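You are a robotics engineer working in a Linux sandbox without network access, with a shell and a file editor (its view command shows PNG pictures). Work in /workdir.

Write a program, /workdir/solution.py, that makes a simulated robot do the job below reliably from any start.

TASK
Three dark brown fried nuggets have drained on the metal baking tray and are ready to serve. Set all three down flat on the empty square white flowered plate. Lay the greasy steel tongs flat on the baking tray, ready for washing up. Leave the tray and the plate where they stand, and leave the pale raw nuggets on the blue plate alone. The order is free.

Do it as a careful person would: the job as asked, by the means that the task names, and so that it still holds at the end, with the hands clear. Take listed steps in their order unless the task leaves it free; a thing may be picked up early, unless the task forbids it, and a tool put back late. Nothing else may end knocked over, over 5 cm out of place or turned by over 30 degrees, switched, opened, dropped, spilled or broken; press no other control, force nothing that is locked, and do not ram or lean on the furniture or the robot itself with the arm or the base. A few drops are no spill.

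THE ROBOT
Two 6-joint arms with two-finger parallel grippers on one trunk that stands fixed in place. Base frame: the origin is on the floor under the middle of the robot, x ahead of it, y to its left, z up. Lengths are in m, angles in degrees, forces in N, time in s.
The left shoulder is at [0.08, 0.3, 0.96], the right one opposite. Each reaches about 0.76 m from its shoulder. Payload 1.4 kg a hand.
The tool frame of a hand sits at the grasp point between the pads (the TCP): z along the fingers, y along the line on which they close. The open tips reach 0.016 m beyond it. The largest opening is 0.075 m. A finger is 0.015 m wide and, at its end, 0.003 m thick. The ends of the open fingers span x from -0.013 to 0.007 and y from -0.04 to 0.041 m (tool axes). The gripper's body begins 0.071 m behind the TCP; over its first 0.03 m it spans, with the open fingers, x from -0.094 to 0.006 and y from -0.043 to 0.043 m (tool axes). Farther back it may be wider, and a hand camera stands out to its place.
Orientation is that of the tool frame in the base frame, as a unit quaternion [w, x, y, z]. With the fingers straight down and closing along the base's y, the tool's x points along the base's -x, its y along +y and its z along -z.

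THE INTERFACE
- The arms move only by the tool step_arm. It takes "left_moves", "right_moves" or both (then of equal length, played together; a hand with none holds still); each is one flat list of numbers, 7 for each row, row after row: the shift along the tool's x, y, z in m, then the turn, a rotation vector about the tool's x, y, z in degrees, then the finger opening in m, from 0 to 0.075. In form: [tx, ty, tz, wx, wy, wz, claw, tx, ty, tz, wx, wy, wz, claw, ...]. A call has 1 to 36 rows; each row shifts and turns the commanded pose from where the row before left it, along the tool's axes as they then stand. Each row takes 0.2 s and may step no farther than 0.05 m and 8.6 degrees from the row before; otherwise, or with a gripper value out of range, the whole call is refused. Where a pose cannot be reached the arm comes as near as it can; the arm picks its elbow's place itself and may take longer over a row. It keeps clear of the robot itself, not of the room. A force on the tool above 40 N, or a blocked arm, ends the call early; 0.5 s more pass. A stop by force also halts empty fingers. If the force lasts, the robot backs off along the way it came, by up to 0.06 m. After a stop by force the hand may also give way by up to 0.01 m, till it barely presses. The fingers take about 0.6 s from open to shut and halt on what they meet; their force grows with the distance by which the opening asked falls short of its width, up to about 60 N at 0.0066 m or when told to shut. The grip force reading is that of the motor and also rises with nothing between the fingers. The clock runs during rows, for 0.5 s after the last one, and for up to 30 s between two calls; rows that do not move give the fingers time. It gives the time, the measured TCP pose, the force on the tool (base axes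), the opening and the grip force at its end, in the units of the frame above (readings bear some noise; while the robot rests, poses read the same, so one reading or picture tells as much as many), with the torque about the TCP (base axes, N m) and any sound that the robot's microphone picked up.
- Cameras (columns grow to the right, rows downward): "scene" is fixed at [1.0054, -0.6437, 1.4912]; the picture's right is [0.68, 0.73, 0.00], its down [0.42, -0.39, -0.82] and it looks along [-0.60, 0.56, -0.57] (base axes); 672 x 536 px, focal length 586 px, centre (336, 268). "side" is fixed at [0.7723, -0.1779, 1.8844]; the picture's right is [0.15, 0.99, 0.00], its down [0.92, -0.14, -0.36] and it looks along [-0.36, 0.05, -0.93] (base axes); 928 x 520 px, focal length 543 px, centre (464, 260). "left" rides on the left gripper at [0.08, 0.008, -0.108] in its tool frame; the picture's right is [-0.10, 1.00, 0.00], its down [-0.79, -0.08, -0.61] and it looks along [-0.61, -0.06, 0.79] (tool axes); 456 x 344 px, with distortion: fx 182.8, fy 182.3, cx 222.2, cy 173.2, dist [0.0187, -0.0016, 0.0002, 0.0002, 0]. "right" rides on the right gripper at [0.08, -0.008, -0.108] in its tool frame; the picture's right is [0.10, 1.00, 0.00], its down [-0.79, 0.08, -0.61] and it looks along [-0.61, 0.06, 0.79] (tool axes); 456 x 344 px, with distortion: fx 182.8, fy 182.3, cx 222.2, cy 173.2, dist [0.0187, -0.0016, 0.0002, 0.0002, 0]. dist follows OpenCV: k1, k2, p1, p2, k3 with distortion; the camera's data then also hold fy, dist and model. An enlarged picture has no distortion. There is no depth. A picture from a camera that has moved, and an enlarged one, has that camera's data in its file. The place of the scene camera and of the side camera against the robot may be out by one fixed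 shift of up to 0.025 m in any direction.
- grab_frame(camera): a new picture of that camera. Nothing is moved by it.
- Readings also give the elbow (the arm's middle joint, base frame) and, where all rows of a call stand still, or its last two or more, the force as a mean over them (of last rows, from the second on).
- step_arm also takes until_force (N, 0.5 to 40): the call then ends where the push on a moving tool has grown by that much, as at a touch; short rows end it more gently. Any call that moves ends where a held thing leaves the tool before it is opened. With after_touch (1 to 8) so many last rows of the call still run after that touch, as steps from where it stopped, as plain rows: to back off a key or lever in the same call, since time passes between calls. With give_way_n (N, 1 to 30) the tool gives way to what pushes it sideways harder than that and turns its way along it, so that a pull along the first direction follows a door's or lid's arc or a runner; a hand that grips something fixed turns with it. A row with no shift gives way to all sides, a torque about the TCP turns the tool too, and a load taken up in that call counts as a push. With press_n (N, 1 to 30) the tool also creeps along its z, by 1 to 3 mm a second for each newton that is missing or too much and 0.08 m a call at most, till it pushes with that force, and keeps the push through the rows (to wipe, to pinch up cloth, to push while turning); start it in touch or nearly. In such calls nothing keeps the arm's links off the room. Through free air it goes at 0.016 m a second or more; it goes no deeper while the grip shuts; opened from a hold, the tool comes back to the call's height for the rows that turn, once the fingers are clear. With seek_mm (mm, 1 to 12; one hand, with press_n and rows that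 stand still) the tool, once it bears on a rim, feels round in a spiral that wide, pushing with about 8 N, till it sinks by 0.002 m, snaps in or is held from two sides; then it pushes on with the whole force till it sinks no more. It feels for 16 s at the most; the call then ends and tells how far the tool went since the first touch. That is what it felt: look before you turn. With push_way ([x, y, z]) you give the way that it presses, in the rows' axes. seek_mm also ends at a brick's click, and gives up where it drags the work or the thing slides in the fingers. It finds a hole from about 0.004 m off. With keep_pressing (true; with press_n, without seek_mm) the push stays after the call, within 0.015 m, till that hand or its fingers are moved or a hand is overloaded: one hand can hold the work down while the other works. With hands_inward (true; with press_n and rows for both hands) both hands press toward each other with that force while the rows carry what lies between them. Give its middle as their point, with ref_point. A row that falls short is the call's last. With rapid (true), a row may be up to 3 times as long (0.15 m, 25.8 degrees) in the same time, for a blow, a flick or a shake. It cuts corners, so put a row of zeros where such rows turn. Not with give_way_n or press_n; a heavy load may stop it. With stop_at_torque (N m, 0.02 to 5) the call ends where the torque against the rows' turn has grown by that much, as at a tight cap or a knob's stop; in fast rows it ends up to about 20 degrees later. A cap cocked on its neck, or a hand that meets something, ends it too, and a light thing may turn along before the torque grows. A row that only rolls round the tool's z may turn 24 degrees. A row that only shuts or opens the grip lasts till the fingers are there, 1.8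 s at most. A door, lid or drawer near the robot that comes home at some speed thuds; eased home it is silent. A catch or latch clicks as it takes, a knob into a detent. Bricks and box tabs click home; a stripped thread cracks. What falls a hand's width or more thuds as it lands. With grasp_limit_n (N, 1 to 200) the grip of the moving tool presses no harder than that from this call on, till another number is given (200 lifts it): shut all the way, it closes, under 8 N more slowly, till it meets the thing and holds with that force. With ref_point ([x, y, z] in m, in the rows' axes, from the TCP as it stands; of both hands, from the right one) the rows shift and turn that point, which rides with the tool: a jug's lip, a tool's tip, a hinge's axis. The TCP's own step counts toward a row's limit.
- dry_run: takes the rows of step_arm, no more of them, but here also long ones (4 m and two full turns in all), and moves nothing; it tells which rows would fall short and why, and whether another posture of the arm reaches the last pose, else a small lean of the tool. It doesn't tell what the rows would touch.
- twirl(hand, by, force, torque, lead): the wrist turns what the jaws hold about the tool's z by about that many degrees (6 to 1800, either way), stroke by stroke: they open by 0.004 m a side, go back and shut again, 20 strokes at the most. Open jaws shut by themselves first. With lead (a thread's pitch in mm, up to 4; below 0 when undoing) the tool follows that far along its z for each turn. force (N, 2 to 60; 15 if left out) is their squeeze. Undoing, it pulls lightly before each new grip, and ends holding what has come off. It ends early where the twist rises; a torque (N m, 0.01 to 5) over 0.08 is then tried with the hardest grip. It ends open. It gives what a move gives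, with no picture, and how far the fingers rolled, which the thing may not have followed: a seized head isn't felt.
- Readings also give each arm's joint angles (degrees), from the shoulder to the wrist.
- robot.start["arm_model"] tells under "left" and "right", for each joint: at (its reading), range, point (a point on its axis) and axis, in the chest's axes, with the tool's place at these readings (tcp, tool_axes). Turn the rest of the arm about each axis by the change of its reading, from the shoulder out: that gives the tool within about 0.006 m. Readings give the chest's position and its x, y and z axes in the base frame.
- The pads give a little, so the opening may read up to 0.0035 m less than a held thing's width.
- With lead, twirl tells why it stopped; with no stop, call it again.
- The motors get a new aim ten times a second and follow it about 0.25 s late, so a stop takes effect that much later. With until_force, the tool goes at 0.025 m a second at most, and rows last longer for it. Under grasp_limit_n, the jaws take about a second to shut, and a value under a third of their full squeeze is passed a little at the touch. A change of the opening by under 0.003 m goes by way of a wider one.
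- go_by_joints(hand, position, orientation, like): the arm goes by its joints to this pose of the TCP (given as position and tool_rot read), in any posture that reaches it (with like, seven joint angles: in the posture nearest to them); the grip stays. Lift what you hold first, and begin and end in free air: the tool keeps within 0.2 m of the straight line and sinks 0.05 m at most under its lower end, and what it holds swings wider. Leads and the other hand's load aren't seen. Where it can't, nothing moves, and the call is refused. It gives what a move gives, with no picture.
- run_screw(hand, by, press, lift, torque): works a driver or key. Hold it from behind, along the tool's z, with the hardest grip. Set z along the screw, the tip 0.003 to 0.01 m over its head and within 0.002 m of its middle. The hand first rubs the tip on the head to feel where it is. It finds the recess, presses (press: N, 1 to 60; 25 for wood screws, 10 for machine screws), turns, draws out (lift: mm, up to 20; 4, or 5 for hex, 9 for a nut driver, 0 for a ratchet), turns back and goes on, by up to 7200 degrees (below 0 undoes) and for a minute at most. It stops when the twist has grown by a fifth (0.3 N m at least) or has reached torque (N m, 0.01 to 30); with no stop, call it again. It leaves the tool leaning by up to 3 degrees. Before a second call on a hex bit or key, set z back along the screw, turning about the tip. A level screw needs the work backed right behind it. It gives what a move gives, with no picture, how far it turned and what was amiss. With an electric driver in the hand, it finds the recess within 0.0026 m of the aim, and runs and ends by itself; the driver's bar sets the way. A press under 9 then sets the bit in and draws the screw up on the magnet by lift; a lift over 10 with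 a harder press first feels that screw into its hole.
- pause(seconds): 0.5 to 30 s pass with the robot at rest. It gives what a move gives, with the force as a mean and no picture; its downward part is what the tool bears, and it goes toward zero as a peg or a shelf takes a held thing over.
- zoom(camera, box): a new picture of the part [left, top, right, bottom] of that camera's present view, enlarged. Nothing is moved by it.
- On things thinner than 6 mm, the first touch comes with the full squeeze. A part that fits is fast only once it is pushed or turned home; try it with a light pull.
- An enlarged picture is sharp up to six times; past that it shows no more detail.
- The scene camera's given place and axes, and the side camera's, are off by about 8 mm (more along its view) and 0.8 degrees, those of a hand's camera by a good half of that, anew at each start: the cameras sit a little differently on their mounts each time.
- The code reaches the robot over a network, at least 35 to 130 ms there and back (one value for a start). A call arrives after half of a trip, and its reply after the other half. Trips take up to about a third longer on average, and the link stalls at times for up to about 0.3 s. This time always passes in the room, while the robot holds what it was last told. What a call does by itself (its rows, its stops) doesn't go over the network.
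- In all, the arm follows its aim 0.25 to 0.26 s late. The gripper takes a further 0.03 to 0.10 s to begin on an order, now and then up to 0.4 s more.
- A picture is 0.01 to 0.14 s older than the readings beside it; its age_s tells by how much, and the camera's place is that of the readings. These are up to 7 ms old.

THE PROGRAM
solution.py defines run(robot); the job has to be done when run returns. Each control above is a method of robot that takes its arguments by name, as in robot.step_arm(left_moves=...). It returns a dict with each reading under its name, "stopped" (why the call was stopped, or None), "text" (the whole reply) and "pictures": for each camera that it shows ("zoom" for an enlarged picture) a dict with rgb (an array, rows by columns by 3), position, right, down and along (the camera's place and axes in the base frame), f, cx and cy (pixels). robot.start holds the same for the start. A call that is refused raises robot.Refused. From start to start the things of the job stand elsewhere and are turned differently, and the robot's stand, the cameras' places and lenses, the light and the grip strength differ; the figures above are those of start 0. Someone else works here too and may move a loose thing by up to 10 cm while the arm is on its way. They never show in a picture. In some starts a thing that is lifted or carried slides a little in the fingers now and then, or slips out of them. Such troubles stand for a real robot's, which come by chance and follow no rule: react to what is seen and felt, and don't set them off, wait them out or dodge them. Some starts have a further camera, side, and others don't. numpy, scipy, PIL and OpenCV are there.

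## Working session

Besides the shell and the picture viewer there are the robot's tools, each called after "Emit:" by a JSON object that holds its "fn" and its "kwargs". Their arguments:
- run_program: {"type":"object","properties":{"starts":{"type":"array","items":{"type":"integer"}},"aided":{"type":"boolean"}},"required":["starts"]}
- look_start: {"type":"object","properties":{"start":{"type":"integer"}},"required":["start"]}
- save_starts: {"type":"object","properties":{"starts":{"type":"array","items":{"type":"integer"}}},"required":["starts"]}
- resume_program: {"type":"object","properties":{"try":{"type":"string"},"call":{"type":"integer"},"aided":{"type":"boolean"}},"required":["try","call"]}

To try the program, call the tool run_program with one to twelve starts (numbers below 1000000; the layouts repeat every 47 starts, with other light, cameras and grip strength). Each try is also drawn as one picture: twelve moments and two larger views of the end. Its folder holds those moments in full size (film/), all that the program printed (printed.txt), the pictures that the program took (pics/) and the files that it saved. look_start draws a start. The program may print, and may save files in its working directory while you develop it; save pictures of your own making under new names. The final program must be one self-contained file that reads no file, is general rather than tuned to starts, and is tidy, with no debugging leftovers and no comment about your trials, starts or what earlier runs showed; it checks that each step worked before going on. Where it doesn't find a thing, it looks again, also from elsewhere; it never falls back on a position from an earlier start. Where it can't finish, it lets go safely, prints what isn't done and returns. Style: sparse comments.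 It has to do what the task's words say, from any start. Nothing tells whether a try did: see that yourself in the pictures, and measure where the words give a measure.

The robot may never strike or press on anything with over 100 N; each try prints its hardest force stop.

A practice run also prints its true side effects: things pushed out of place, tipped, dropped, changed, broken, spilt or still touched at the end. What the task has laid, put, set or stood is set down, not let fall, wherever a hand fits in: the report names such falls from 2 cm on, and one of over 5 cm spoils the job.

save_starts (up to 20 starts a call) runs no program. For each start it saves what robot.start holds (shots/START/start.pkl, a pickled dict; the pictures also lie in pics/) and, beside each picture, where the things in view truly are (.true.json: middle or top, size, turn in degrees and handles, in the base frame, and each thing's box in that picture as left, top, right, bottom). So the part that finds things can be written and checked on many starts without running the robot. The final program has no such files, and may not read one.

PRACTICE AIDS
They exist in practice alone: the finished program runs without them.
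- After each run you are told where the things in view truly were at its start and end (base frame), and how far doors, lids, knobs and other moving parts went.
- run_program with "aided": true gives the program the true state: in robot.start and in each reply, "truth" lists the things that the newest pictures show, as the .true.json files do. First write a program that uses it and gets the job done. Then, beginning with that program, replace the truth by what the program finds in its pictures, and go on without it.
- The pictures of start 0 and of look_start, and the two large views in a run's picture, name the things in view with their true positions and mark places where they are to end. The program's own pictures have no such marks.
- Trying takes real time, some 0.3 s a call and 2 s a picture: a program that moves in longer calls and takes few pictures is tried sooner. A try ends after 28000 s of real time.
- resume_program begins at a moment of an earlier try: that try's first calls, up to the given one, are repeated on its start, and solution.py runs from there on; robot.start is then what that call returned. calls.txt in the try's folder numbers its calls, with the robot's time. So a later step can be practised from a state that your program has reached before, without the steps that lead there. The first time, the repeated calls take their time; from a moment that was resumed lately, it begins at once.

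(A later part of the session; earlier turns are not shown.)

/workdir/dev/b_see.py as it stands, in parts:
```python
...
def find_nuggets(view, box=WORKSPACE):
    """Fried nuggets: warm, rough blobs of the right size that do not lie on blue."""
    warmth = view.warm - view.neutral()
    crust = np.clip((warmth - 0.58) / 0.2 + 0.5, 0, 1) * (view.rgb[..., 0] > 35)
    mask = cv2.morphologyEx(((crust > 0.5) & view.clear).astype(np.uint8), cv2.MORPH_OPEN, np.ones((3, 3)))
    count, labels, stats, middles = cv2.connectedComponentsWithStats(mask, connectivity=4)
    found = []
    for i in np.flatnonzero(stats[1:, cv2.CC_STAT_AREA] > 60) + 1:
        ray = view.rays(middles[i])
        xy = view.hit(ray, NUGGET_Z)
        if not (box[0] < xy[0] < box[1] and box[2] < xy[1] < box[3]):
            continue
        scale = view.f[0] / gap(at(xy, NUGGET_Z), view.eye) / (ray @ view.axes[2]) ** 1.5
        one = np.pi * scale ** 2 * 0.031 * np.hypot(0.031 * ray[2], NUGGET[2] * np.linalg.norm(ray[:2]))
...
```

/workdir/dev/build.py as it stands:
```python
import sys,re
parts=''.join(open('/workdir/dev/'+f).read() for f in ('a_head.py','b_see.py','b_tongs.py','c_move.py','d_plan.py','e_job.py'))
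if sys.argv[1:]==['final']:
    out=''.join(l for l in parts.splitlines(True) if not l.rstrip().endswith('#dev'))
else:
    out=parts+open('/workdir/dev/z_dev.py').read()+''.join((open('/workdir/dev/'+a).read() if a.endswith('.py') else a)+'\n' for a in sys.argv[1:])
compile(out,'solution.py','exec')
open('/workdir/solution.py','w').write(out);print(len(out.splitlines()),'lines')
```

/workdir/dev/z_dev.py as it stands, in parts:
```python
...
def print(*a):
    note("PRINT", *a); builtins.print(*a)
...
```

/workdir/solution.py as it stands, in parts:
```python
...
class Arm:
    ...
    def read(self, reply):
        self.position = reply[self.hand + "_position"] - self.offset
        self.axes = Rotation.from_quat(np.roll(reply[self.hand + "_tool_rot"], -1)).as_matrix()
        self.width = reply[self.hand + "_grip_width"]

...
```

```bash
cd /workdir; sed -n 930,1350p solution.py
```

```text
            if onward:
                options.append((1.5 + max(relay.cost, onward.cost), relay, plan_relay))
    if not options:
        raise Setback("no grasp reaches the nuggets that are left")
    return min(options, key=lambda option: option[0])[1:]


def tongs_margins(tray, xy, yaw):
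    """How far the tongs lie inside each of the four sides of the tray's flat floor."""
    corners = np.array([-TONGS_HALF - 0.008j, -TONGS_HALF + 0.008j, TONGS_HALF - 0.027j, TONGS_HALF + 0.027j])
    points = (xy @ [1, 1j])[..., None] + np.exp(1j * np.radians(yaw))[..., None] * corners
    points = local(tray, np.stack([points.real, points.imag], -1))
    return np.concatenate([TRAY_FLAT - points.max(-2), TRAY_FLAT + points.min(-2)], -1)


def tongs_opening(x):
    return min(2 * tongs_half_width(x) + 0.032, OPEN)


def tongs_tcp(floor, xy, angles):
    """The TCP over xy at which the lower fingertip is just off the floor."""
    axes = orient(angles)
    drop = -0.016 * axes[..., 2, 2] + 0.007 * abs(axes[..., 2, 0]) + 0.02 * abs(axes[..., 2, 1])
    return at(xy, floor + 0.001) + drop[..., None] * UP


def plan_tongs(scene, tongs):
    """Grip the tongs across their arms, as near to their middle as the reach allows at both places."""
    lay = choices(np.arange(-0.02, 0.021, 0.005), np.arange(-0.08, 0.081, 0.01), np.arange(-36, 37, 4), (0, 180))
    middles, yaws = scene.tray.xy + lay[:, :2] @ rot2(scene.tray.yaw).T, scene.tray.yaw + lay[:, 2] + lay[:, 3]
    margins = tongs_margins(scene.tray, middles, yaws)
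    lay_cost = 12 * np.exp(-margins / 0.012).sum(1)
    lay_cost -= lay_cost.min()
    free = margins.min(1) > 0.008
    for nugget in scene.nuggets:
        offset = (nugget.xy - middles) @ [1, 1j] * np.exp(-1j * np.radians(yaws))
        free &= (abs(offset.real) > TONGS_HALF + 0.045) | (abs(offset.imag) > 0.065)
    spine = tongs.xy + np.outer(np.linspace(-0.15, 0.15, 31), way(tongs.yaw))
    top_of_tongs = floor_height(scene, spine).max() + 0.042
    best = None
    for x, arm, flip in itertools.product(sorted(np.arange(-0.135, 0.136, 0.0225), key=abs), scene.arms, (0, 180)):
        options = choices(range(-16, 17, 4), range(4, 56, 3), range(-12, 13, 4))
        angles = options + [wrap(tongs.yaw + flip), 0, 0]
        spot = tongs.xy + x * way(tongs.yaw)
        jaws = spot + np.outer(np.linspace(-0.55, 0.55, 15) * tongs_opening(x), way(tongs.yaw + 90))
        floors = floor_height(scene, jaws)
        tcp, axes = tongs_tcp(floors.max(), spot, angles), orient(angles)
        cost = (x / 0.075) ** 2 + (x / 0.125) ** 8 + (options[:, 0] / 4) ** 2 + (options[:, 2] / 5) ** 2
        cost = cost + (np.ptp(floors) / 0.005) ** 2 + ((options[:, 1] - 10) / 30) ** 2 + strain(arm, tcp, axes)
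        cost = cost + crowding(scene, scene.nuggets, tcp, axes, tongs_opening(x))
        lens = tcp + axes @ LENS[0]
        over_tongs = abs(local(tongs, lens[:, :2])[:, 0]) < TONGS_HALF + 0.015
        cost = cost + over_tongs * (np.maximum(top_of_tongs - lens[:, 2], 0) / 0.004) ** 2
        order = np.argsort(cost)[:(cost < (best.cost if best else 80)).sum()]
        order = order[np.sort(np.unique(angles[order, 1:], axis=0, return_index=True)[1])[:40]]
        usable = np.flatnonzero(free & (abs(wrap(yaws + flip)) < 90))
        if not len(order) or not len(usable) or abs(angles[0, 0]) > 150:
            continue
        grasp, laid = choices(order, usable).astype(int).T
        final = np.c_[wrap(yaws[laid] + flip), angles[grasp, 1:]]
        spots = middles[laid] + x * np.c_[np.cos(np.radians(yaws[laid])), np.sin(np.radians(yaws[laid]))]
        place, axes = tongs_tcp(TRAY_FLOOR, spots, final), orient(final)
        total = cost[grasp] + lay_cost[laid] + strain(arm, place, axes)
        top = np.argsort(total)[:400]
        total = total[top] + crowding(scene, scene.nuggets, place[top], axes[top], tongs_opening(x))
        k = top[total.argmin()]
        if total.min() < (best.cost if best else 80):
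            goal = Thing(middles[laid[k]], wrap(yaws[laid[k]]), 1)
            best = Plan(total.min(), arm, tongs, tcp[grasp[k]], angles[grasp[k]], goal, place[k], final[k])
    return best


# ---------------------------------------------------------------- the job

SURE_SHIFT = 0.022
NUGGET_GRIP = 30


def moved(thing, shift, turn=0):
    return thing._replace(xy=thing.xy + shift, yaw=thing.yaw + turn)


def overhang(plan):
    """How far the thing's middle lies ahead of the fingers."""
    return (plan.thing.xy - plan.pick[:2]) @ way(plan.pick_angles[0])


def locate_tray(view, tilt=0.5):
    """The tray; its apparent size also corrects the camera's height."""
    tray = find_tray(view)
    for spread in ((0.008, 0.008, 2, 0.015, tilt, tilt), (0.004, 0.004, 1, 0.005, 0.6 * tilt, 0.6 * tilt)):
        tray, (height, _, _) = snap(view, tray, tray_edges(view, tray), 0.02, spread)
        view.eye[2] -= height
    return tray


def snap_tray(view, tray):
    return snap(view, tray, tray_edges(view, tray), 0.02, (0.008, 0.008, 2, 0.002, 0.3, 0.3))[0]


def snap_plate(view, plate):
    return snap(view, plate, plate_edges(), 0.01, (0.006, 0.006, 3, 0.003, 0.1, 0.1))[0]


class Job:
    def __init__(self, robot):
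        self.robot = robot
        self.arms = {hand: Arm(robot, hand) for hand in SIDE}
        self.mounts = {name: np.zeros(3) for name in ("side", "scene") if name in robot.start["pictures"]}
        self.scene = Scene(list(self.arms.values()), None, None, [], [], [])
        self.doubt, self.lost_hold = None, False
        self.tongs, self.tongs_carried = None, 0

    def picture(self, camera, box=None):
        if camera in self.arms:
            return self.arms[camera].look(box)
        if box is None:
            view = View(self.robot.grab_frame(camera=camera)["pictures"][camera], self.mounts[camera])
        else:
            view = View(self.robot.zoom(camera=camera, box=box)["pictures"]["zoom"], self.mounts[camera])
        return view

    def views(self):
        """One view after another, from more and more places, all lined up on the tray."""
        first = None
        for lookout in ([], ["left"], ["right"]):
            for arm in self.arms.values():
                arm.park()
            for hand in lookout:
                self.arms[hand].overlook()
            for camera in [*self.mounts, *lookout]:
                view = self.picture(camera)
                eye = view.eye.copy()
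                tray = locate_tray(view, 2.5 if camera in lookout else 0.5)
                if tray.score < 0.25 or first and gap(tray.xy, first.xy) > 0.08:
                    continue
                first = first or tray
                view.eye[:2] += first.xy - tray.xy
                if camera in self.mounts:
                    self.mounts[camera] = self.mounts[camera] + view.eye - eye
                yield camera, view, first

    def line_up(self, arm, shift):
        """The hand's camera sees things this far off. An arm that has no such sight yet is corrected alike."""
        for other in self.arms.values():
            if other is arm or not other.lined_up:
                wanted = other.offset + shift * [1, 1, other is arm]
                other.correct(np.clip(wanted, (-0.07, -0.07, -0.012), (0.07, 0.07, 0.024)) - other.offset)
        arm.lined_up = True

    def survey(self):
        tray, plates, nuggets = None, [], []
        for _, view, tray in self.views():
            plates.append(snap_plate(view, find_plate(view, tray)))
            dishes = self.scene._replace(tray=tray, plate=max(plates, key=lambda p: p.score))
            for nugget in find_nuggets(view):
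                ray = at(nugget.xy, NUGGET_Z) - view.eye
                for _ in range(2):
                    nugget = nugget._replace(xy=view.hit(ray, resting(dishes, nugget)[0][2]))
                if nugget.score > 0.55 and all(gap(nugget.xy, n.xy) > 0.03 or n.score < nugget.score for n in nuggets):
                    nuggets = [n for n in nuggets if gap(nugget.xy, n.xy) > 0.03] + [nugget]
            if dishes.plate.score > 0.3 and sum(n.score > WELL_SEEN for n in nuggets) >= 3:
                break
        if not plates or max(p.score for p in plates) < 0.2:
            raise Setback("the plate is not to be seen" if tray else "the tray is not to be seen")
        fallen = [n.xy for n in nuggets if self.lost_hold and all(gap(n.xy, m.xy) > 0.02 for m in dishes.nuggets)]
        self.scene = dishes._replace(nuggets=sorted(nuggets, key=lambda n: -n.score)[:3], fallen=dishes.fallen + fallen)
        if self.doubt and any(gap(n.xy, self.doubt[0]) < 0.008 for n in nuggets):
            self.line_up(*self.doubt[1:])
        self.doubt, self.lost_hold = None, False

    def shift_of(self, dish):
        """How far the tray or the plate has been moved since it was last surveyed."""
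        view, box = self.picture(next(iter(self.mounts))), around(dish.xy, 0.32)
        is_tray = dish is self.scene.tray
        refine = snap_tray if is_tray else snap_plate
        seen = refine(view, dish)
        if seen.score < 0.8 * dish.score:
            anew = refine(view, find_tray(view, box) if is_tray else find_plate(view, self.scene.tray, box))
            if anew.score > seen.score + 0.08 and gap(anew.xy, dish.xy) < 0.13:
                seen = anew
        sure = gap(seen.xy, dish.xy) > 0.007 and seen.score > 0.6 * dish.score
        return at((seen.xy - dish.xy) * sure, 0.0)

    def aim_at_nugget(self, plan, planner):
        """Hover over the nugget and correct the arm until its camera agrees with the survey."""
        arm, nugget = plan.arm, plan.thing
        poses = [resting(self.scene, n) for n in sorted(self.scene.nuggets, key=lambda n: n is not nugget)]
        for _ in range(5):
            height = HOVER if arm.lined_up else HOVER + 0.01
            arm.hover(plan.pick + height * upward(orient(plan.pick_angles)), plan.pick_angles)
            shift, score, agreeing = track_nuggets(arm.look(), poses)
            if score < 0.45:
                raise Setback("the nugget is not where it was")
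            if np.linalg.norm(shift[:2]) > SURE_SHIFT and not agreeing:
                if np.linalg.norm(shift[:2]) < (0.036 if arm.lined_up else 0.065):
                    self.doubt = nugget.xy, arm, shift
                raise Setback("the nugget may have been moved")
            self.line_up(arm, shift)
            if np.linalg.norm(shift) < 0.009:
                return plan
            ends = np.array([plan.pick, plan.place]), orient([plan.pick_angles, plan.place_angles])
            if np.isinf(strain(arm, *ends)).any():
                plan = planner(self.scene, nugget)
                if plan is None or plan.arm is not arm:
                    raise Setback("the nugget needs another grasp")
        raise Setback("the hand could not be lined up with the nugget")

    def descend(self, plan):
        """Down till the fingertips rest lightly on what the thing lies on."""
        arm, up = plan.arm, upward(orient(plan.pick_angles))
        arm.sink(plan.pick + 0.028 * up, plan.pick_angles, 4)
        arm.sink(plan.pick - (0.007 + 0.4 * max(arm.offset[2], 0)) * up, plan.pick_angles)

    def carry(self, plan, opening, transfer, retreat):
        """Run the transfer of a gripped thing; if that fails on the way, put it back, going by the retreat pose."""
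        arm = plan.arm
        higher = (arm.position - plan.pick) * UP
        # The fingers hang a little short along their heading, and the lower the farther the arm reaches.
        droop = at(0.008 * (way(plan.place_angles[0]) - way(plan.pick_angles[0])),
                   0.02 * (arm.span(plan.place[:2]) - arm.span(plan.pick[:2])))
        plan = plan._replace(pick=plan.pick + higher, place=plan.place + higher + droop)
        self.lost_hold = False
        try:
            transfer(arm, plan)
        except Setback:
            if gap(arm.position, plan.place) > 0.018:
                arm.grip(0, 1.8)
                self.lost_hold = arm.width < 0.002
                if not self.lost_hold:
                    self.put_back(arm, plan, *retreat)
            raise
        finally:
            arm.let_go(opening)

    def put_back(self, arm, plan, height, nose_up):
        heading, angles = angles_of(arm.axes)[0], plan.pick_angles + [0, nose_up, 0]
        if gap(arm.position[:2], plan.pick[:2]) > 0.01 or abs(heading - angles[0]) > 3:
            arm.lift(at(arm.position[:2], plan.pick[2] + height), np.r_[heading, angles[1:]])
            arm.ferry(plan.pick + height * UP, angles)
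        arm.sink(plan.pick, plan.pick_angles, 3)

    def transfer_nugget(self, arm, plan):
        arm.lift(plan.pick + CARRY * UP, plan.pick_angles)
        arm.ferry(plan.place + CARRY * UP, plan.place_angles)
        onto_plate = plate_radius(self.scene.plate, plan.goal.xy) < PLATE_OUTER
        place = plan.place + self.shift_of(self.scene.plate if onto_plate else self.scene.tray)
        if gap(place, plan.place) > 0:
            arm.ferry(place + CARRY * UP, plan.place_angles)
        if arm.width < 0.015:
            raise Setback("the nugget slipped out")
        arm.sink(place - 0.002 * UP, plan.place_angles)

    def move_nugget(self, plan, planner):
        arm, plan = plan.arm, self.aim_at_nugget(plan, planner)
        self.descend(plan)
        arm.grip(0, 1.6, grasp_limit_n=NUGGET_GRIP)
        if not 0.022 < arm.width < 0.072:
            arm.let_go(OPEN)
            raise Setback("the fingers did not get hold of the nugget")
        if arm.width < 0.037:
            # It is held on edge: set down aslant, it keels over flat.
            place = plan.place + 0.008 * UP
            slants = [np.r_[plan.place_angles[:2], roll] for roll in (-25, 25)]
            plan = plan._replace(place=place, place_angles=max(slants, key=lambda a: slack(arm, place, orient(a))))
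        self.carry(plan, arm.width + 0.016, self.transfer_nugget, (CARRY, 0))
        self.scene = self.scene._replace(fallen=[xy for xy in self.scene.fallen if gap(xy, plan.thing.xy) > 0.025])

    def nuggets_served(self):
        self.survey()
        return sum(served(self.scene, n) for n in self.scene.nuggets) == 3

    def serve_next(self):
        if all(served(self.scene, n) for n in self.scene.nuggets):
            raise Setback("a nugget is not to be seen")
        plan, planner = next_nugget_move(self.scene)
        offset = plan.arm.offset
        try:
            self.move_nugget(plan, planner)
        except Setback:
            if not self.doubt:
                plan.arm.correct((offset - plan.arm.offset) / 2)
                self.scene.failed.append(plan)
            raise

    def enlarged(self, camera, view, tongs):
        ends = view.project(posed(choices((-0.2, 0.2), (-0.05, 0.05), [TONGS_Z]), tongs))
        size = np.array(view.clear.shape[::-1])
        half = size * min(max((np.ptp(ends, axis=0) / size).max(), 0.2), 1) / 2
        middle = np.clip(ends.mean(0), half, size - half)
        close = self.picture(camera, [int(v) for v in (*(middle - half), *(middle + half))])
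        close.eye = view.eye
        return close

    def find_tongs(self):
        """The most credible sighting: one from a fixed camera counts more, as does one that another camera shares."""
        def credit(sighting):
            camera, _, tongs = sighting
            shared = any(other != camera and gap(t.xy, tongs.xy) < 0.03 and abs(wrap(t.yaw - tongs.yaw)) < 6
                         for other, _, t in sightings)
            return tongs.score + 0.15 * shared - 0.15 * (camera in self.arms)

        sightings = []
        for camera, view, tray in self.views():
            tilt = 2 if camera in self.arms else 0.5
            spread = (0.012, 0.004, 1.5, 0.003, tilt, tilt)
            box = (tray.xy[0] - 0.3, tray.xy[0] + 0.45, WORKSPACE[2] / 2, WORKSPACE[3])
            guesses = [fit_tongs(view, guess, spread, rounds=2) for guess in search_tongs(view, tray, box)]
            rough = max(guesses, key=lambda guess: guess.score)
            tongs = fit_tongs(self.enlarged(camera, view, rough), rough, spread)
            if tongs.score > 0.3:
                sightings.append((camera, tray, tongs))
            if any(credit(sighting) > 0.5 for sighting in sightings):
                break
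        if not sightings:
            raise Setback("the tongs are not to be seen")
        _, tray, tongs = max(sightings, key=credit)
        self.scene = self.scene._replace(tray=tray)
        return tongs

    def aim_at_tongs(self, plan):
        """Look at the near end of the tongs, then at the spot to grip, and follow what the hand camera shows."""
        arm, scene = plan.arm, self.scene
        for look in range(4):
            tongs, ahead = plan.thing, way(plan.pick_angles[0])
            back = max(TONGS_HALF - 0.03 + (plan.pick[:2] - tongs.xy) @ ahead, 0)
            arm.hover(plan.pick + at(-back * ahead, HOVER + 0.006), plan.pick_angles)
            seen = fit_tongs(arm.look(), tongs, (0.025, 0.012, 3, 0.006, 1.5, 1.5), rounds=5)
            shift, turn = seen.xy - tongs.xy, wrap(seen.yaw - tongs.yaw)
            size = np.linalg.norm(shift)
            if seen.score < 0.3:
                raise Setback("the tongs are not where they were")
            if look == 0 and size < 0.06 and abs(turn) < 8:
                # As much of this as the arm itself may be off by goes for the tray too.
                shift *= SURE_SHIFT / max(size, SURE_SHIFT)
                self.line_up(arm, at(shift, 0.0))
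                seen, scene = moved(seen, -shift), scene._replace(tray=moved(scene.tray, 0, turn))
            plan = plan_tongs(scene, seen)
            if plan is None or plan.arm is not arm:
                raise Setback("the tongs need another grasp")
            if size < 0.03 and abs(turn) < 8:
                break
        arm.hover(plan.pick + (HOVER + 0.006) * UP, plan.pick_angles)
        tongs = plan.thing
        seen = fit_tongs(arm.look(), tongs, (0.003, 0.008, 2, 0.006, 1.5, 1.5))
        across = way(tongs.yaw + 90)
        aside = (seen.xy + rot2(seen.yaw - tongs.yaw) @ (plan.pick[:2] - tongs.xy) - plan.pick[:2]) @ across
        if seen.score < 0.3 or abs(aside) > 0.015:
            raise Setback("the tongs are not where they were")
        self.line_up(arm, at(aside * across, 0.4 * (tongs.lift + seen.lift)))
        return plan

    def transfer_tongs(self, arm, plan):
        """Carry the tongs low and in short stretches, watching that they neither tip nor drag the tray along."""
        nose_up = np.array([0, 25 * overhang(plan), 0])
        over = plan.place + TONGS_CARRY * UP, plan.place_angles + nose_up
        view = arm.look()
        marks = tail_marks(view, arm.position, plan.pick_angles[0], TONGS_HALF - overhang(plan))
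        arm.lift(plan.pick + TONGS_CARRY * UP, plan.pick_angles + nose_up)
        for position, angles in arm.stretches(*over, 0.035, TONGS_HALF + overhang(plan)):
            before, view = view, arm.look()
            if self.tongs_carried <= 4 and marks_jumped(marks, before, view):
                raise Setback("the tongs have slid in the fingers")
            arm.shift(position, angles, 0.015)
            if np.linalg.norm(self.shift_of(self.scene.tray)) > 0.004 * self.tongs_carried:
                raise Setback("the tray has shifted")
        arm.arrive(*over)
        if arm.width < 0.002:
            raise Setback("the tongs slipped out")
        arm.sink(plan.place, plan.place_angles, 3)

    def tongs_laid(self):
        self.tongs = self.find_tongs()
        leeway = 0.002 * min(self.tongs_carried, 3)
        return not self.lost_hold and tongs_margins(self.scene.tray, self.tongs.xy, self.tongs.yaw).min() > -leeway

    def lay_tongs(self):
        if self.tongs_carried >= 7:
            raise Setback("the tongs do not come to lie on the tray's floor")
        plan = plan_tongs(self.scene, self.tongs)
        if plan is None:
            raise Setback("no grasp reaches the tongs")
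        arm, plan = plan.arm, self.aim_at_tongs(plan)
        opening = tongs_opening(local(plan.thing, plan.pick[:2])[0])
        arm.grip(opening, 0.6, grasp_limit_n=200)
        self.descend(plan)
        for _ in range(8):
            before = arm.width
            arm.grip(0, 1.0)
            if before - arm.width < 0.0008:
                break
        if not 0.002 < arm.width < 0.03:
            arm.let_go(opening)
            raise Setback("the fingers did not get hold of the tongs")
        self.tongs_carried += 1
        self.carry(plan, opening, self.transfer_tongs, (TONGS_CARRY + 0.025, 105 * overhang(plan)))

    def pursue(self, is_done, step, tries):
        """Take steps until a fresh look shows the part done, or the tries are used up."""
        for left in range(tries, -1, -1):
            try:
                if is_done():
                    return True
                if left:
                    step()
            except (Setback, self.robot.Refused) as trouble:
                print("Setback:", trouble)
        return False


def run(robot):
    job = Job(robot)
    job.pursue(job.nuggets_served, job.serve_next, 14)
    laid = job.pursue(job.tongs_laid, job.lay_tongs, 10)
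    all_served = job.pursue(job.nuggets_served, job.serve_next, 4)
    if not all_served:
        print("Not done: the three fried nuggets are not all lying flat on the plate.")
    if not laid:
        print("Not done: the tongs are not lying flat on the tray.")
    if all_served and laid:
        print("Done: the nuggets are on the plate and the tongs on the tray.")
```

```bash
cd /workdir; python3 -m pyflakes solution.py 2>&1 | head; awk 'length>120{print FILENAME": "FNR": "length}' solution.py; grep -nE "open\(|pickle|truth|imwrite|#dev|SPY|HIDE|PROVOKE|start [0-9]|trial" solution.py; python3 - <<'E'
import ast,re
src=open('/workdir/solution.py').read()
t=ast.parse(src)
names=[n.name for n in ast.walk(t) if isinstance(n,(ast.FunctionDef,ast.ClassDef))]
for n in t.body:
    if isinstance(n,ast.Assign):
        for tg in n.targets:
            names+= [e.id for e in ast.walk(tg) if isinstance(e,ast.Name)]
for n in sorted(set(names)):
    if len(re.findall(r'\b'+n+r'\b',src))<2: print('unused',n)
# unused params / locals
for f in ast.walk(t):
    if isinstance(f,ast.FunctionDef):
        loads={e.id for e in ast.walk(f) if isinstance(e,ast.Name) and isinstance(e.ctx,ast.Load)}
        stores={e.id for e in ast.walk(f) if isinstance(e,ast.Name) and isinstance(e.ctx,ast.Store)}|{a.arg for a in f.args.args}
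        u=stores-loads-{'_','self'}
        if u: print(f.name,u)
E
python3 -c "
import random
random.seed(5)
lay=list(range(47)); random.shuffle(lay)
print([47*random.randint(100,20000)+l for l in lay])
print(lay)"
```

```text
python3.13: No module named pyflakes
find_nuggets {'count'}
[594890, 464864, 37891, 560985, 643691, 260318, 229121, 410989, 105043, 515815, 468798, 933558, 907420, 9912, 922588, 525112, 106378, 482051, 551982, 476067, 745093, 491036, 289250, 745801, 732456, 275950, 92480, 399253, 39903, 555529, 627327, 32530, 850301, 649774, 568683, 584327, 895639, 18669, 702089, 76672, 283345, 307334, 188033, 383702, 716537, 535064, 794010]
[11, 34, 9, 40, 26, 32, 43, 21, 45, 37, 20, 44, 38, 42, 25, 28, 17, 19, 14, 4, 2, 27, 12, 5, 8, 13, 31, 35, 0, 36, 18, 6, 24, 46, 30, 23, 7, 10, 3, 15, 29, 1, 33, 41, 22, 16, 39]
```

```bash
cd /workdir/dev; sed -i 's/    count, labels, stats, middles = cv2.connectedComponentsWithStats(mask, connectivity=4)/    _, labels, stats, middles = cv2.connectedComponentsWithStats(mask, connectivity=4)/' b_see.py; grep -n "def picture" -A14 e_job.py; python3 build.py final; grep -n "connectedComponentsWithStats" ../solution.py
```

```text
44:    def picture(self, camera, box=None):
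45-        if camera in self.arms:
46-            return self.arms[camera].look(box)
47-        if box is None:
48-            view = View(self.robot.grab_frame(camera=camera)["pictures"][camera], self.mounts[camera])
49-        else:
50-            view = View(self.robot.zoom(camera=camera, box=box)["pictures"]["zoom"], self.mounts[camera])
51-        keep(view, None, camera, self.mounts[camera])  #dev
52-        return view
53-
54-    def views(self):
55-        """One view after another, from more and more places, all lined up on the tray."""
56-        first = None
57-        for lookout in ([], ["left"], ["right"]):
58-            for arm in self.arms.values():
1350 lines
309:    _, labels, stats, middles = cv2.connectedComponentsWithStats(mask, connectivity=4)
```

Emit:
{"fn": "run_program", "kwargs": {"starts": [594890,464864,37891,560985,643691,260318,229121,410989,105043,515815,468798,933558]}}

```text
start 594890: the program ran to its end; ended at 225 s after 149 calls; force stops 0; side effects: none; picture: runs/032_start594890/film.png
truly, at the start (base frame, m): fried chicken nugget middle [0.39, -0.13, 0.934], turned -90.0 degrees; nugget plate top [0.505, -0.36, 0.919], turned -90.0 degrees; fried chicken nugget middle [0.41, -0.03, 0.933], turned -90.0 degrees; fried chicken nugget middle [0.49, -0.1, 0.933], turned -90.0 degrees; tongs middle [0.643, 0.164, 0.928], turned -180.0 degrees; baking sheet top [0.5, -0.08, 0.918], turned 0.0 degrees; tea towel middle [0.499, 0.46, 0.917]; square flowered plate middle [0.505, -0.36, 0.929], turned -90.0 degrees; kitchen scale tare button middle [0.669, 0.325, 0.933], slid to -0.0 (shut 0.0, open 0.002); baking tray middle [0.5, -0.08, 0.923], turned 0.0 degrees
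truly, at the end (base frame, m): fried chicken nugget middle [0.54, -0.389, 0.935], turned -154.0 degrees; nugget plate top [0.506, -0.361, 0.919], turned -89.0 degrees; fried chicken nugget middle [0.46, -0.387, 0.934], turned -141.0 degrees; fried chicken nugget middle [0.505, -0.315, 0.934], turned -109.0 degrees; tongs middle [0.504, -0.088, 0.932], turned 156.0 degrees; baking sheet top [0.5, -0.08, 0.918], turned 0.0 degrees; tea towel middle [0.499, 0.46, 0.917]; square flowered plate middle [0.506, -0.361, 0.929], turned -89.0 degrees
truly, parts that move: kitchen scale tare button slides from 0 (shut) to 2 (open) mm: -0 at the start, -0 to -0 on the way, -0 at the end; right cupboard door turns from 0 (shut) to 108 (open) degrees: 0 at the start, 0 to 0 on the way, 0 at the end
Done: the nuggets are on the plate and the tongs on the tray.

start 464864: the program ran to its end; ended at 245 s after 157 calls; force stops 0; side effects: none; picture: runs/032_start464864/film.png
truly, at the start (base frame, m): fried chicken nugget middle [0.49, -0.13, 0.934], turned -90.0 degrees; nugget plate top [0.605, -0.36, 0.919], turned -90.0 degrees; fried chicken nugget middle [0.51, -0.03, 0.933], turned -90.0 degrees; fried chicken nugget middle [0.59, -0.1, 0.933], turned -90.0 degrees; tongs middle [0.611, 0.194, 0.927], turned 7.0 degrees; baking sheet top [0.6, -0.08, 0.918], turned 0.0 degrees; tea towel middle [0.599, 0.46, 0.917]; square flowered plate middle [0.605, -0.36, 0.929], turned -90.0 degrees; baking tray middle [0.6, -0.08, 0.923], turned 0.0 degrees; kitchen scale tare button middle [0.769, 0.325, 0.933], slid to -0.0 (shut 0.0, open 0.002); left cupboard door middle [0.522, 0.195, 0.513], turned to 0.0 degrees (shut 0.0, open 108.0);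 right cupboard door middle [0.522, -0.261, 0.513], turned to 0.0 degrees (shut 0.0, open 108.0)
truly, at the end (base frame, m): fried chicken nugget middle [0.635, -0.398, 0.935], turned -175.0 degrees; nugget plate top [0.605, -0.359, 0.919], turned -90.0 degrees; fried chicken nugget middle [0.64, -0.317, 0.934], turned -154.0 degrees; fried chicken nugget middle [0.563, -0.355, 0.934], turned -100.0 degrees; tongs middle [0.601, -0.057, 0.932], turned -25.0 degrees; baking sheet top [0.601, -0.08, 0.918], turned 0.0 degrees; tea towel middle [0.599, 0.46, 0.917]; square flowered plate middle [0.605, -0.359, 0.929], turned -90.0 degrees
truly, parts that move: kitchen scale tare button slides from 0 (shut) to 2 (open) mm: -0 at the start, -0 to -0 on the way, -0 at the end; left cupboard door turns from 0 (shut) to 108 (open) degrees: 0 at the start, 0 to 0 on the way, 0 at the end; right cupboard door turns from 0 (shut) to 108 (open) degrees: 0 at the start, 0 to 0 on the way, 0 at the end
Done: the nuggets are on the plate and the tongs on the tray.

start 37891: the program ran to its end; ended at 250 s after 160 calls; force stops 0; side effects: none; picture: runs/032_start37891/film.png
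truly, at the start (base frame, m): fried chicken nugget middle [0.49, -0.08, 0.934], turned -90.0 degrees; nugget plate top [0.605, -0.31, 0.919], turned -90.0 degrees; fried chicken nugget middle [0.51, 0.02, 0.933], turned -90.0 degrees; fried chicken nugget middle [0.59, -0.05, 0.933], turned -90.0 degrees; tongs middle [0.692, 0.253, 0.928], turned -15.0 degrees; baking sheet top [0.6, -0.03, 0.918], turned 0.0 degrees; tea towel middle [0.599, 0.51, 0.917]; square flowered plate middle [0.605, -0.31, 0.929], turned -90.0 degrees; kitchen scale tare button middle [0.769, 0.375, 0.933], slid to -0.0 (shut 0.0, open 0.002); baking tray middle [0.6, -0.03, 0.923], turned 0.0 degrees; left cupboard door middle [0.522, 0.245, 0.513], turned to 0.0 degrees (shut 0.0, open 108.0); right cupboard door middle [0.522, -0.211, 0.513], turned to 0.0 degrees (shut 0.0, open 108.0)
truly, at the end (base frame, m): fried chicken nugget middle [0.649, -0.339, 0.935], turned -174.0 degrees; nugget plate top [0.605, -0.31, 0.919], turned -90.0 degrees; fried chicken nugget middle [0.583, -0.353, 0.934], turned -122.0 degrees; fried chicken nugget middle [0.597, -0.268, 0.934], turned -127.0 degrees; tongs middle [0.61, -0.002, 0.932], turned -25.0 degrees; baking sheet top [0.6, -0.03, 0.918], turned 0.0 degrees; tea towel middle [0.599, 0.51, 0.917]; square flowered plate middle [0.605, -0.31, 0.929], turned -90.0 degrees
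truly, parts that move: kitchen scale tare button slides from 0 (shut) to 2 (open) mm: -0 at the start, -0 to -0 on the way, -0 at the end; left cupboard door turns from 0 (shut) to 108 (open) degrees: 0 at the start, 0 to 0 on the way, 0 at the end; right cupboard door turns from 0 (shut) to 108 (open) degrees: 0 at the start, 0 to 0 on the way, 0 at the end
Done: the nuggets are on the plate and the tongs on the tray.

start 560985: the program ran to its end; ended at 228 s after 160 calls; force stops 0; side effects: none; picture: runs/032_start560985/film.png
truly, at the start (base frame, m): fried chicken nugget middle [0.49, -0.23, 0.934], turned -90.0 degrees; nugget plate top [0.605, -0.46, 0.919], turned -90.0 degrees; fried chicken nugget middle [0.51, -0.13, 0.933], turned -90.0 degrees; fried chicken nugget middle [0.59, -0.2, 0.933], turned -90.0 degrees; tongs middle [0.793, 0.063, 0.928], turned -175.0 degrees; baking sheet top [0.6, -0.18, 0.918], turned 0.0 degrees; tea towel middle [0.599, 0.36, 0.917]; baking tray middle [0.6, -0.18, 0.923], turned 0.0 degrees; square flowered plate middle [0.605, -0.46, 0.929], turned -90.0 degrees; kitchen scale tare button middle [0.769, 0.225, 0.933], slid to -0.0 (shut 0.0, open 0.002); right cupboard door middle [0.522, -0.361, 0.513], turned to 0.0 degrees (shut 0.0, open 108.0); left cupboard door middle [0.522, 0.095, 0.513], turned to 0.0 degrees (shut 0.0, open 108.0); trivet middle [0.64, 0.67, 0.923], turned -90.0 degrees
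truly, at the end (base frame, m): fried chicken nugget middle [0.61, -0.502, 0.935], turned -55.0 degrees; nugget plate top [0.604, -0.46, 0.919], turned -90.0 degrees; fried chicken nugget middle [0.577, -0.446, 0.934], turned 177.0 degrees; fried chicken nugget middle [0.659, -0.419, 0.934], turned -159.0 degrees; tongs middle [0.601, -0.211, 0.932], turned 155.0 degrees; baking sheet top [0.601, -0.18, 0.918], turned 0.0 degrees; square flowered plate middle [0.604, -0.46, 0.929], turned -90.0 degrees; tea towel middle [0.599, 0.36, 0.917]
truly, parts that move: kitchen scale tare button slides from 0 (shut) to 2 (open) mm: -0 at the start, -0 to -0 on the way, -0 at the end; right cupboard door turns from 0 (shut) to 108 (open) degrees: 0 at the start, 0 to 0 on the way, 0 at the end; left cupboard door turns from 0 (shut) to 108 (open) degrees: 0 at the start, 0 to 0 on the way, 0 at the end
Done: the nuggets are on the plate and the tongs on the tray.

start 643691: the program ran to its end; ended at 302 s after 193 calls; force stops 0; side effects: none; picture: runs/032_start643691/film.png
truly, at the start (base frame, m): fried chicken nugget middle [0.49, -0.03, 0.934], turned -90.0 degrees; nugget plate top [0.605, -0.26, 0.919], turned -90.0 degrees; fried chicken nugget middle [0.51, 0.07, 0.933], turned -90.0 degrees; fried chicken nugget middle [0.59, 0.0, 0.933], turned -90.0 degrees; tongs middle [0.681, 0.249, 0.928], turned -164.0 degrees; baking sheet top [0.6, 0.02, 0.918], turned 0.0 degrees; square flowered plate middle [0.605, -0.26, 0.929], turned -90.0 degrees; tea towel middle [0.599, 0.56, 0.917]; baking tray middle [0.6, 0.02, 0.923], turned 0.0 degrees; left cupboard door middle [0.522, 0.295, 0.513], turned to 0.0 degrees (shut 0.0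, open 108.0); kitchen scale tare button middle [0.769, 0.425, 0.933], slid to -0.0 (shut 0.0, open 0.002)
truly, at the end (base frame, m): fried chicken nugget middle [0.641, -0.292, 0.935], turned -170.0 degrees; nugget plate top [0.605, -0.26, 0.919], turned -90.0 degrees; fried chicken nugget middle [0.62, -0.209, 0.934], turned -112.0 degrees; fried chicken nugget middle [0.556, -0.264, 0.934], turned -148.0 degrees; tongs middle [0.604, 0.001, 0.932], turned 156.0 degrees; baking sheet top [0.6, 0.02, 0.918], turned 0.0 degrees; tea towel middle [0.599, 0.56, 0.917]; square flowered plate middle [0.605, -0.26, 0.929], turned -90.0 degrees
truly, parts that move: left cupboard door turns from 0 (shut) to 108 (open) degrees: 0 at the start, 0 to 0 on the way, 0 at the end; kitchen scale tare button slides from 0 (shut) to 2 (open) mm: -0 at the start, -0 to -0 on the way, -0 at the end; right cupboard door turns from 0 (shut) to 108 (open) degrees: 0 at the start, 0 to 0 on the way, 0 at the end
Setback: the nugget may have been moved
Done: the nuggets are on the plate and the tongs on the tray.

start 260318: the program ran to its end; ended at 230 s after 152 calls; force stops 0; side effects: none; picture: runs/032_start260318/film.png
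truly, at the start (base frame, m): fried chicken nugget middle [0.54, -0.18, 0.934], turned -90.0 degrees; nugget plate top [0.628, -0.419, 0.919], turned -94.0 degrees; fried chicken nugget middle [0.56, -0.08, 0.933], turned -90.0 degrees; fried chicken nugget middle [0.64, -0.15, 0.933], turned -90.0 degrees; tongs middle [0.691, 0.178, 0.928], turned 168.0 degrees; baking sheet top [0.65, -0.13, 0.918], turned 0.0 degrees; tea towel middle [0.649, 0.41, 0.917]; square flowered plate middle [0.628, -0.419, 0.929], turned -94.0 degrees; baking tray middle [0.65, -0.13, 0.923], turned 0.0 degrees; kitchen scale tare button middle [0.819, 0.275, 0.933], slid to -0.0 (shut 0.0, open 0.002); left cupboard door middle [0.572, 0.145, 0.513], turned to 0.0 degrees (shut 0.0, open 108.0)
truly, at the end (base frame, m): fried chicken nugget middle [0.627, -0.464, 0.935], turned -64.0 degrees; nugget plate top [0.628, -0.419, 0.919], turned -94.0 degrees; fried chicken nugget middle [0.658, -0.379, 0.934], turned -159.0 degrees; fried chicken nugget middle [0.574, -0.393, 0.934], turned -107.0 degrees; tongs middle [0.644, -0.142, 0.932], turned 156.0 degrees; baking sheet top [0.65, -0.13, 0.918], turned 0.0 degrees; square flowered plate middle [0.628, -0.419, 0.929], turned -94.0 degrees; tea towel middle [0.649, 0.41, 0.917]
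truly, parts that move: kitchen scale tare button slides from 0 (shut) to 2 (open) mm: -0 at the start, -0 to -0 on the way, -0 at the end; left cupboard door turns from 0 (shut) to 108 (open) degrees: 0 at the start, 0 to 0 on the way, 0 at the end; right cupboard door turns from 0 (shut) to 108 (open) degrees: 0 at the start, 0 to 0 on the way, 0 at the end
Done: the nuggets are on the plate and the tongs on the tray.

start 229121: the program ran to its end; ended at 276 s after 175 calls; force stops 0; side effects: none; picture: runs/032_start229121/film.png
truly, at the start (base frame, m): fried chicken nugget middle [0.49, -0.08, 0.934], turned -90.0 degrees; nugget plate top [0.605, -0.31, 0.919], turned -90.0 degrees; fried chicken nugget middle [0.51, 0.02, 0.933], turned -90.0 degrees; fried chicken nugget middle [0.59, -0.05, 0.933], turned -90.0 degrees; tongs middle [0.642, 0.193, 0.928], turned -178.0 degrees; baking sheet top [0.6, -0.03, 0.918], turned 0.0 degrees; tea towel middle [0.599, 0.51, 0.917]; square flowered plate middle [0.605, -0.31, 0.929], turned -90.0 degrees; baking tray middle [0.6, -0.03, 0.923], turned 0.0 degrees; left cupboard door middle [0.522, 0.245, 0.513], turned to 0.0 degrees (shut 0.0, open 108.0); right cupboard door middle [0.522, -0.211, 0.513], turned to 0.0 degrees (shut 0.0, open 108.0)
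truly, at the end (base frame, m): fried chicken nugget middle [0.644, -0.342, 0.935], turned -173.0 degrees; nugget plate top [0.605, -0.31, 0.919], turned -90.0 degrees; fried chicken nugget middle [0.61, -0.267, 0.934], turned -128.0 degrees; fried chicken nugget middle [0.561, -0.338, 0.934], turned -130.0 degrees; tongs middle [0.598, -0.047, 0.932], turned 155.0 degrees; baking sheet top [0.6, -0.031, 0.918], turned 0.0 degrees; square flowered plate middle [0.605, -0.31, 0.929], turned -90.0 degrees
truly, parts that move: left cupboard door turns from 0 (shut) to 108 (open) degrees: 0 at the start, 0 to 0 on the way, 0 at the end; right cupboard door turns from 0 (shut) to 108 (open) degrees: 0 at the start, 0 to 0 on the way, 0 at the end; kitchen scale tare button slides from 0 (shut) to 2 (open) mm: -0 at the start, -0 to -0 on the way, -0 at the end
Setback: the tongs are not where they were
Done: the nuggets are on the plate and the tongs on the tray.

start 410989: the program ran to its end; ended at 247 s after 156 calls; force stops 0; side effects: none; picture: runs/032_start410989/film.png
truly, at the start (base frame, m): fried chicken nugget middle [0.49, -0.08, 0.934], turned -90.0 degrees; nugget plate top [0.589, -0.309, 0.919], turned -91.0 degrees; fried chicken nugget middle [0.51, 0.02, 0.933], turned -90.0 degrees; fried chicken nugget middle [0.59, -0.05, 0.933], turned -90.0 degrees; tongs middle [0.763, 0.185, 0.928], turned -179.0 degrees; baking sheet top [0.6, -0.03, 0.918], turned 0.0 degrees; square flowered plate middle [0.589, -0.309, 0.929], turned -91.0 degrees; tea towel middle [0.599, 0.51, 0.917]; kitchen scale tare button middle [0.769, 0.375, 0.933], slid to -0.0 (shut 0.0, open 0.002); baking tray middle [0.6, -0.03, 0.923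], turned 0.0 degrees; left cupboard door middle [0.522, 0.245, 0.513], turned to 0.0 degrees (shut 0.0, open 108.0); right cupboard door middle [0.522, -0.211, 0.513], turned to 0.0 degrees (shut 0.0, open 108.0)
truly, at the end (base frame, m): fried chicken nugget middle [0.626, -0.342, 0.935], turned -162.0 degrees; nugget plate top [0.589, -0.309, 0.919], turned -91.0 degrees; fried chicken nugget middle [0.604, -0.266, 0.934], turned -115.0 degrees; fried chicken nugget middle [0.541, -0.333, 0.934], turned -82.0 degrees; tongs middle [0.598, -0.057, 0.932], turned 160.0 degrees; baking sheet top [0.6, -0.03, 0.918], turned 0.0 degrees; tea towel middle [0.599, 0.51, 0.917]; square flowered plate middle [0.589, -0.309, 0.929], turned -91.0 degrees
truly, parts that move: kitchen scale tare button slides from 0 (shut) to 2 (open) mm: -0 at the start, -0 to -0 on the way, -0 at the end; left cupboard door turns from 0 (shut) to 108 (open) degrees: 0 at the start, 0 to 0 on the way, 0 at the end; right cupboard door turns from 0 (shut) to 108 (open) degrees: 0 at the start, 0 to 0 on the way, 0 at the end
Done: the nuggets are on the plate and the tongs on the tray.

start 105043: the program ran to its end; ended at 228 s after 152 calls; force stops 0; side effects: none; picture: runs/032_start105043/film.png
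truly, at the start (base frame, m): fried chicken nugget middle [0.49, -0.08, 0.934], turned -90.0 degrees; nugget plate top [0.571, -0.321, 0.919], turned 91.0 degrees; fried chicken nugget middle [0.51, 0.02, 0.933], turned -90.0 degrees; fried chicken nugget middle [0.59, -0.05, 0.933], turned -90.0 degrees; tongs middle [0.601, 0.197, 0.928], turned -158.0 degrees; baking sheet top [0.6, -0.03, 0.918], turned 0.0 degrees; square flowered plate middle [0.571, -0.321, 0.929], turned 91.0 degrees; tea towel middle [0.599, 0.51, 0.917]; kitchen scale tare button middle [0.769, 0.375, 0.933], slid to -0.0 (shut 0.0, open 0.002); baking tray middle [0.6, -0.03, 0.923], turned 0.0 degrees; left cupboard door middle [0.522, 0.245, 0.513], turned to 0.0 degrees (shut 0.0, open 108.0); right cupboard door middle [0.522, -0.211, 0.513], turned to 0.0 degrees (shut 0.0, open 108.0)
truly, at the end (base frame, m): fried chicken nugget middle [0.609, -0.348, 0.935], turned -159.0 degrees; nugget plate top [0.571, -0.32, 0.919], turned 91.0 degrees; fried chicken nugget middle [0.57, -0.274, 0.934], turned -105.0 degrees; fried chicken nugget middle [0.527, -0.345, 0.934], turned -124.0 degrees; tongs middle [0.597, -0.047, 0.932], turned 155.0 degrees; baking sheet top [0.6, -0.03, 0.918], turned 0.0 degrees; tea towel middle [0.599, 0.51, 0.917]; square flowered plate middle [0.571, -0.32, 0.929], turned 91.0 degrees
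truly, parts that move: kitchen scale tare button slides from 0 (shut) to 2 (open) mm: -0 at the start, -0 to -0 on the way, -0 at the end; left cupboard door turns from 0 (shut) to 108 (open) degrees: 0 at the start, 0 to 0 on the way, 0 at the end; right cupboard door turns from 0 (shut) to 108 (open) degrees: 0 at the start, 0 to 0 on the way, 0 at the end
Done: the nuggets are on the plate and the tongs on the tray.

start 515815: the program ran to its end; ended at 238 s after 147 calls; force stops 0; side effects: none; picture: runs/032_start515815/film.png
truly, at the start (base frame, m): fried chicken nugget middle [0.49, -0.13, 0.934], turned -90.0 degrees; nugget plate top [0.605, -0.36, 0.919], turned -90.0 degrees; fried chicken nugget middle [0.51, -0.03, 0.933], turned -90.0 degrees; fried chicken nugget middle [0.59, -0.1, 0.933], turned -90.0 degrees; tongs middle [0.692, 0.136, 0.928], turned -16.0 degrees; baking sheet top [0.6, -0.08, 0.918], turned 0.0 degrees; tea towel middle [0.599, 0.46, 0.917]; square flowered plate middle [0.605, -0.36, 0.929], turned -90.0 degrees; baking tray middle [0.6, -0.08, 0.923], turned 0.0 degrees; kitchen scale tare button middle [0.769, 0.325, 0.933], slid to -0.0 (shut 0.0, open 0.002); left cupboard door middle [0.522, 0.195, 0.513], turned to 0.0 degrees (shut 0.0, open 108.0); right cupboard door middle [0.522, -0.261, 0.513], turned to 0.0 degrees (shut 0.0, open 108.0)
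truly, at the end (base frame, m): fried chicken nugget middle [0.625, -0.404, 0.935], turned -178.0 degrees; nugget plate top [0.605, -0.36, 0.919], turned -90.0 degrees; fried chicken nugget middle [0.642, -0.319, 0.934], turned -154.0 degrees; fried chicken nugget middle [0.56, -0.355, 0.934], turned -104.0 degrees; tongs middle [0.599, -0.059, 0.932], turned -25.0 degrees; baking sheet top [0.6, -0.08, 0.918], turned 0.0 degrees; tea towel middle [0.599, 0.46, 0.917]; square flowered plate middle [0.605, -0.36, 0.929], turned -90.0 degrees
truly, parts that move: kitchen scale tare button slides from 0 (shut) to 2 (open) mm: -0 at the start, -0 to -0 on the way, -0 at the end; left cupboard door turns from 0 (shut) to 108 (open) degrees: 0 at the start, 0 to 0 on the way, 0 at the end; right cupboard door turns from 0 (shut) to 108 (open) degrees: 0 at the start, 0 to 0 on the way, 0 at the end; top drawer slides from 0 (shut) to 475 (open) mm: 0 at the start, 0 to 0 on the way, 0 at the end
Done: the nuggets are on the plate and the tongs on the tray.

start 468798: the program ran to its end; ended at 269 s after 187 calls; force stops 0; side effects: none; picture: runs/032_start468798/film.png
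truly, at the start (base frame, m): fried chicken nugget middle [0.49, -0.13, 0.934], turned -90.0 degrees; nugget plate top [0.605, -0.36, 0.919], turned -90.0 degrees; fried chicken nugget middle [0.51, -0.03, 0.933], turned -90.0 degrees; fried chicken nugget middle [0.59, -0.1, 0.933], turned -90.0 degrees; tongs middle [0.676, 0.229, 0.928], turned 8.0 degrees; baking sheet top [0.6, -0.08, 0.918], turned 0.0 degrees; tea towel middle [0.599, 0.46, 0.917]; square flowered plate middle [0.605, -0.36, 0.929], turned -90.0 degrees; baking tray middle [0.6, -0.08, 0.923], turned 0.0 degrees; kitchen scale tare button middle [0.769, 0.325, 0.933], slid to -0.0 (shut 0.0, open 0.002); left cupboard door middle [0.522, 0.195, 0.513], turned to 0.0 degrees (shut 0.0, open 108.0); right cupboard door middle [0.522, -0.261, 0.513], turned to 0.0 degrees (shut 0.0, open 108.0)
truly, at the end (base frame, m): fried chicken nugget middle [0.647, -0.382, 0.935], turned -175.0 degrees; nugget plate top [0.605, -0.36, 0.919], turned -90.0 degrees; fried chicken nugget middle [0.576, -0.39, 0.934], turned -123.0 degrees; fried chicken nugget middle [0.602, -0.307, 0.934], turned -112.0 degrees; tongs middle [0.602, -0.052, 0.932], turned -24.0 degrees; baking sheet top [0.6, -0.08, 0.918], turned 0.0 degrees; tea towel middle [0.599, 0.46, 0.917]; square flowered plate middle [0.605, -0.36, 0.929], turned -90.0 degrees
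truly, parts that move: kitchen scale tare button slides from 0 (shut) to 2 (open) mm: -0 at the start, -0 to -0 on the way, -0 at the end; left cupboard door turns from 0 (shut) to 108 (open) degrees: 0 at the start, 0 to 0 on the way, 0 at the end; right cupboard door turns from 0 (shut) to 108 (open) degrees: 0 at the start, 0 to 0 on the way, 0 at the end
Done: the nuggets are on the plate and the tongs on the tray.

start 933558: the program ran to its end; ended at 231 s after 148 calls; force stops 0; side effects: none; picture: runs/032_start933558/film.png
truly, at the start (base frame, m): fried chicken nugget middle [0.39, -0.13, 0.934], turned -90.0 degrees; nugget plate top [0.48, -0.363, 0.919], turned -85.0 degrees; fried chicken nugget middle [0.41, -0.03, 0.933], turned -90.0 degrees; fried chicken nugget middle [0.49, -0.1, 0.933], turned -90.0 degrees; tongs middle [0.666, 0.145, 0.928], turned -8.0 degrees; baking sheet top [0.5, -0.08, 0.918], turned 0.0 degrees; tea towel middle [0.499, 0.46, 0.917]; square flowered plate middle [0.48, -0.363, 0.929], turned -85.0 degrees; kitchen scale tare button middle [0.669, 0.325, 0.933], slid to -0.0 (shut 0.0, open 0.002); baking tray middle [0.5, -0.08, 0.923], turned 0.0 degrees
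truly, at the end (base frame, m): fried chicken nugget middle [0.532, -0.39, 0.935], turned -159.0 degrees; nugget plate top [0.48, -0.363, 0.919], turned -85.0 degrees; fried chicken nugget middle [0.463, -0.408, 0.934], turned -144.0 degrees; fried chicken nugget middle [0.481, -0.34, 0.934], turned -104.0 degrees; tongs middle [0.509, -0.055, 0.932], turned -25.0 degrees; baking sheet top [0.501, -0.08, 0.918], turned 0.0 degrees; tea towel middle [0.499, 0.46, 0.917]; square flowered plate middle [0.48, -0.363, 0.929], turned -85.0 degrees
truly, parts that move: kitchen scale tare button slides from 0 (shut) to 2 (open) mm: -0 at the start, -0 to -0 on the way, -0 at the end; right cupboard door turns from 0 (shut) to 108 (open) degrees: 0 at the start, 0 to 0 on the way, 0 at the end
Done: the nuggets are on the plate and the tongs on the tray.
```

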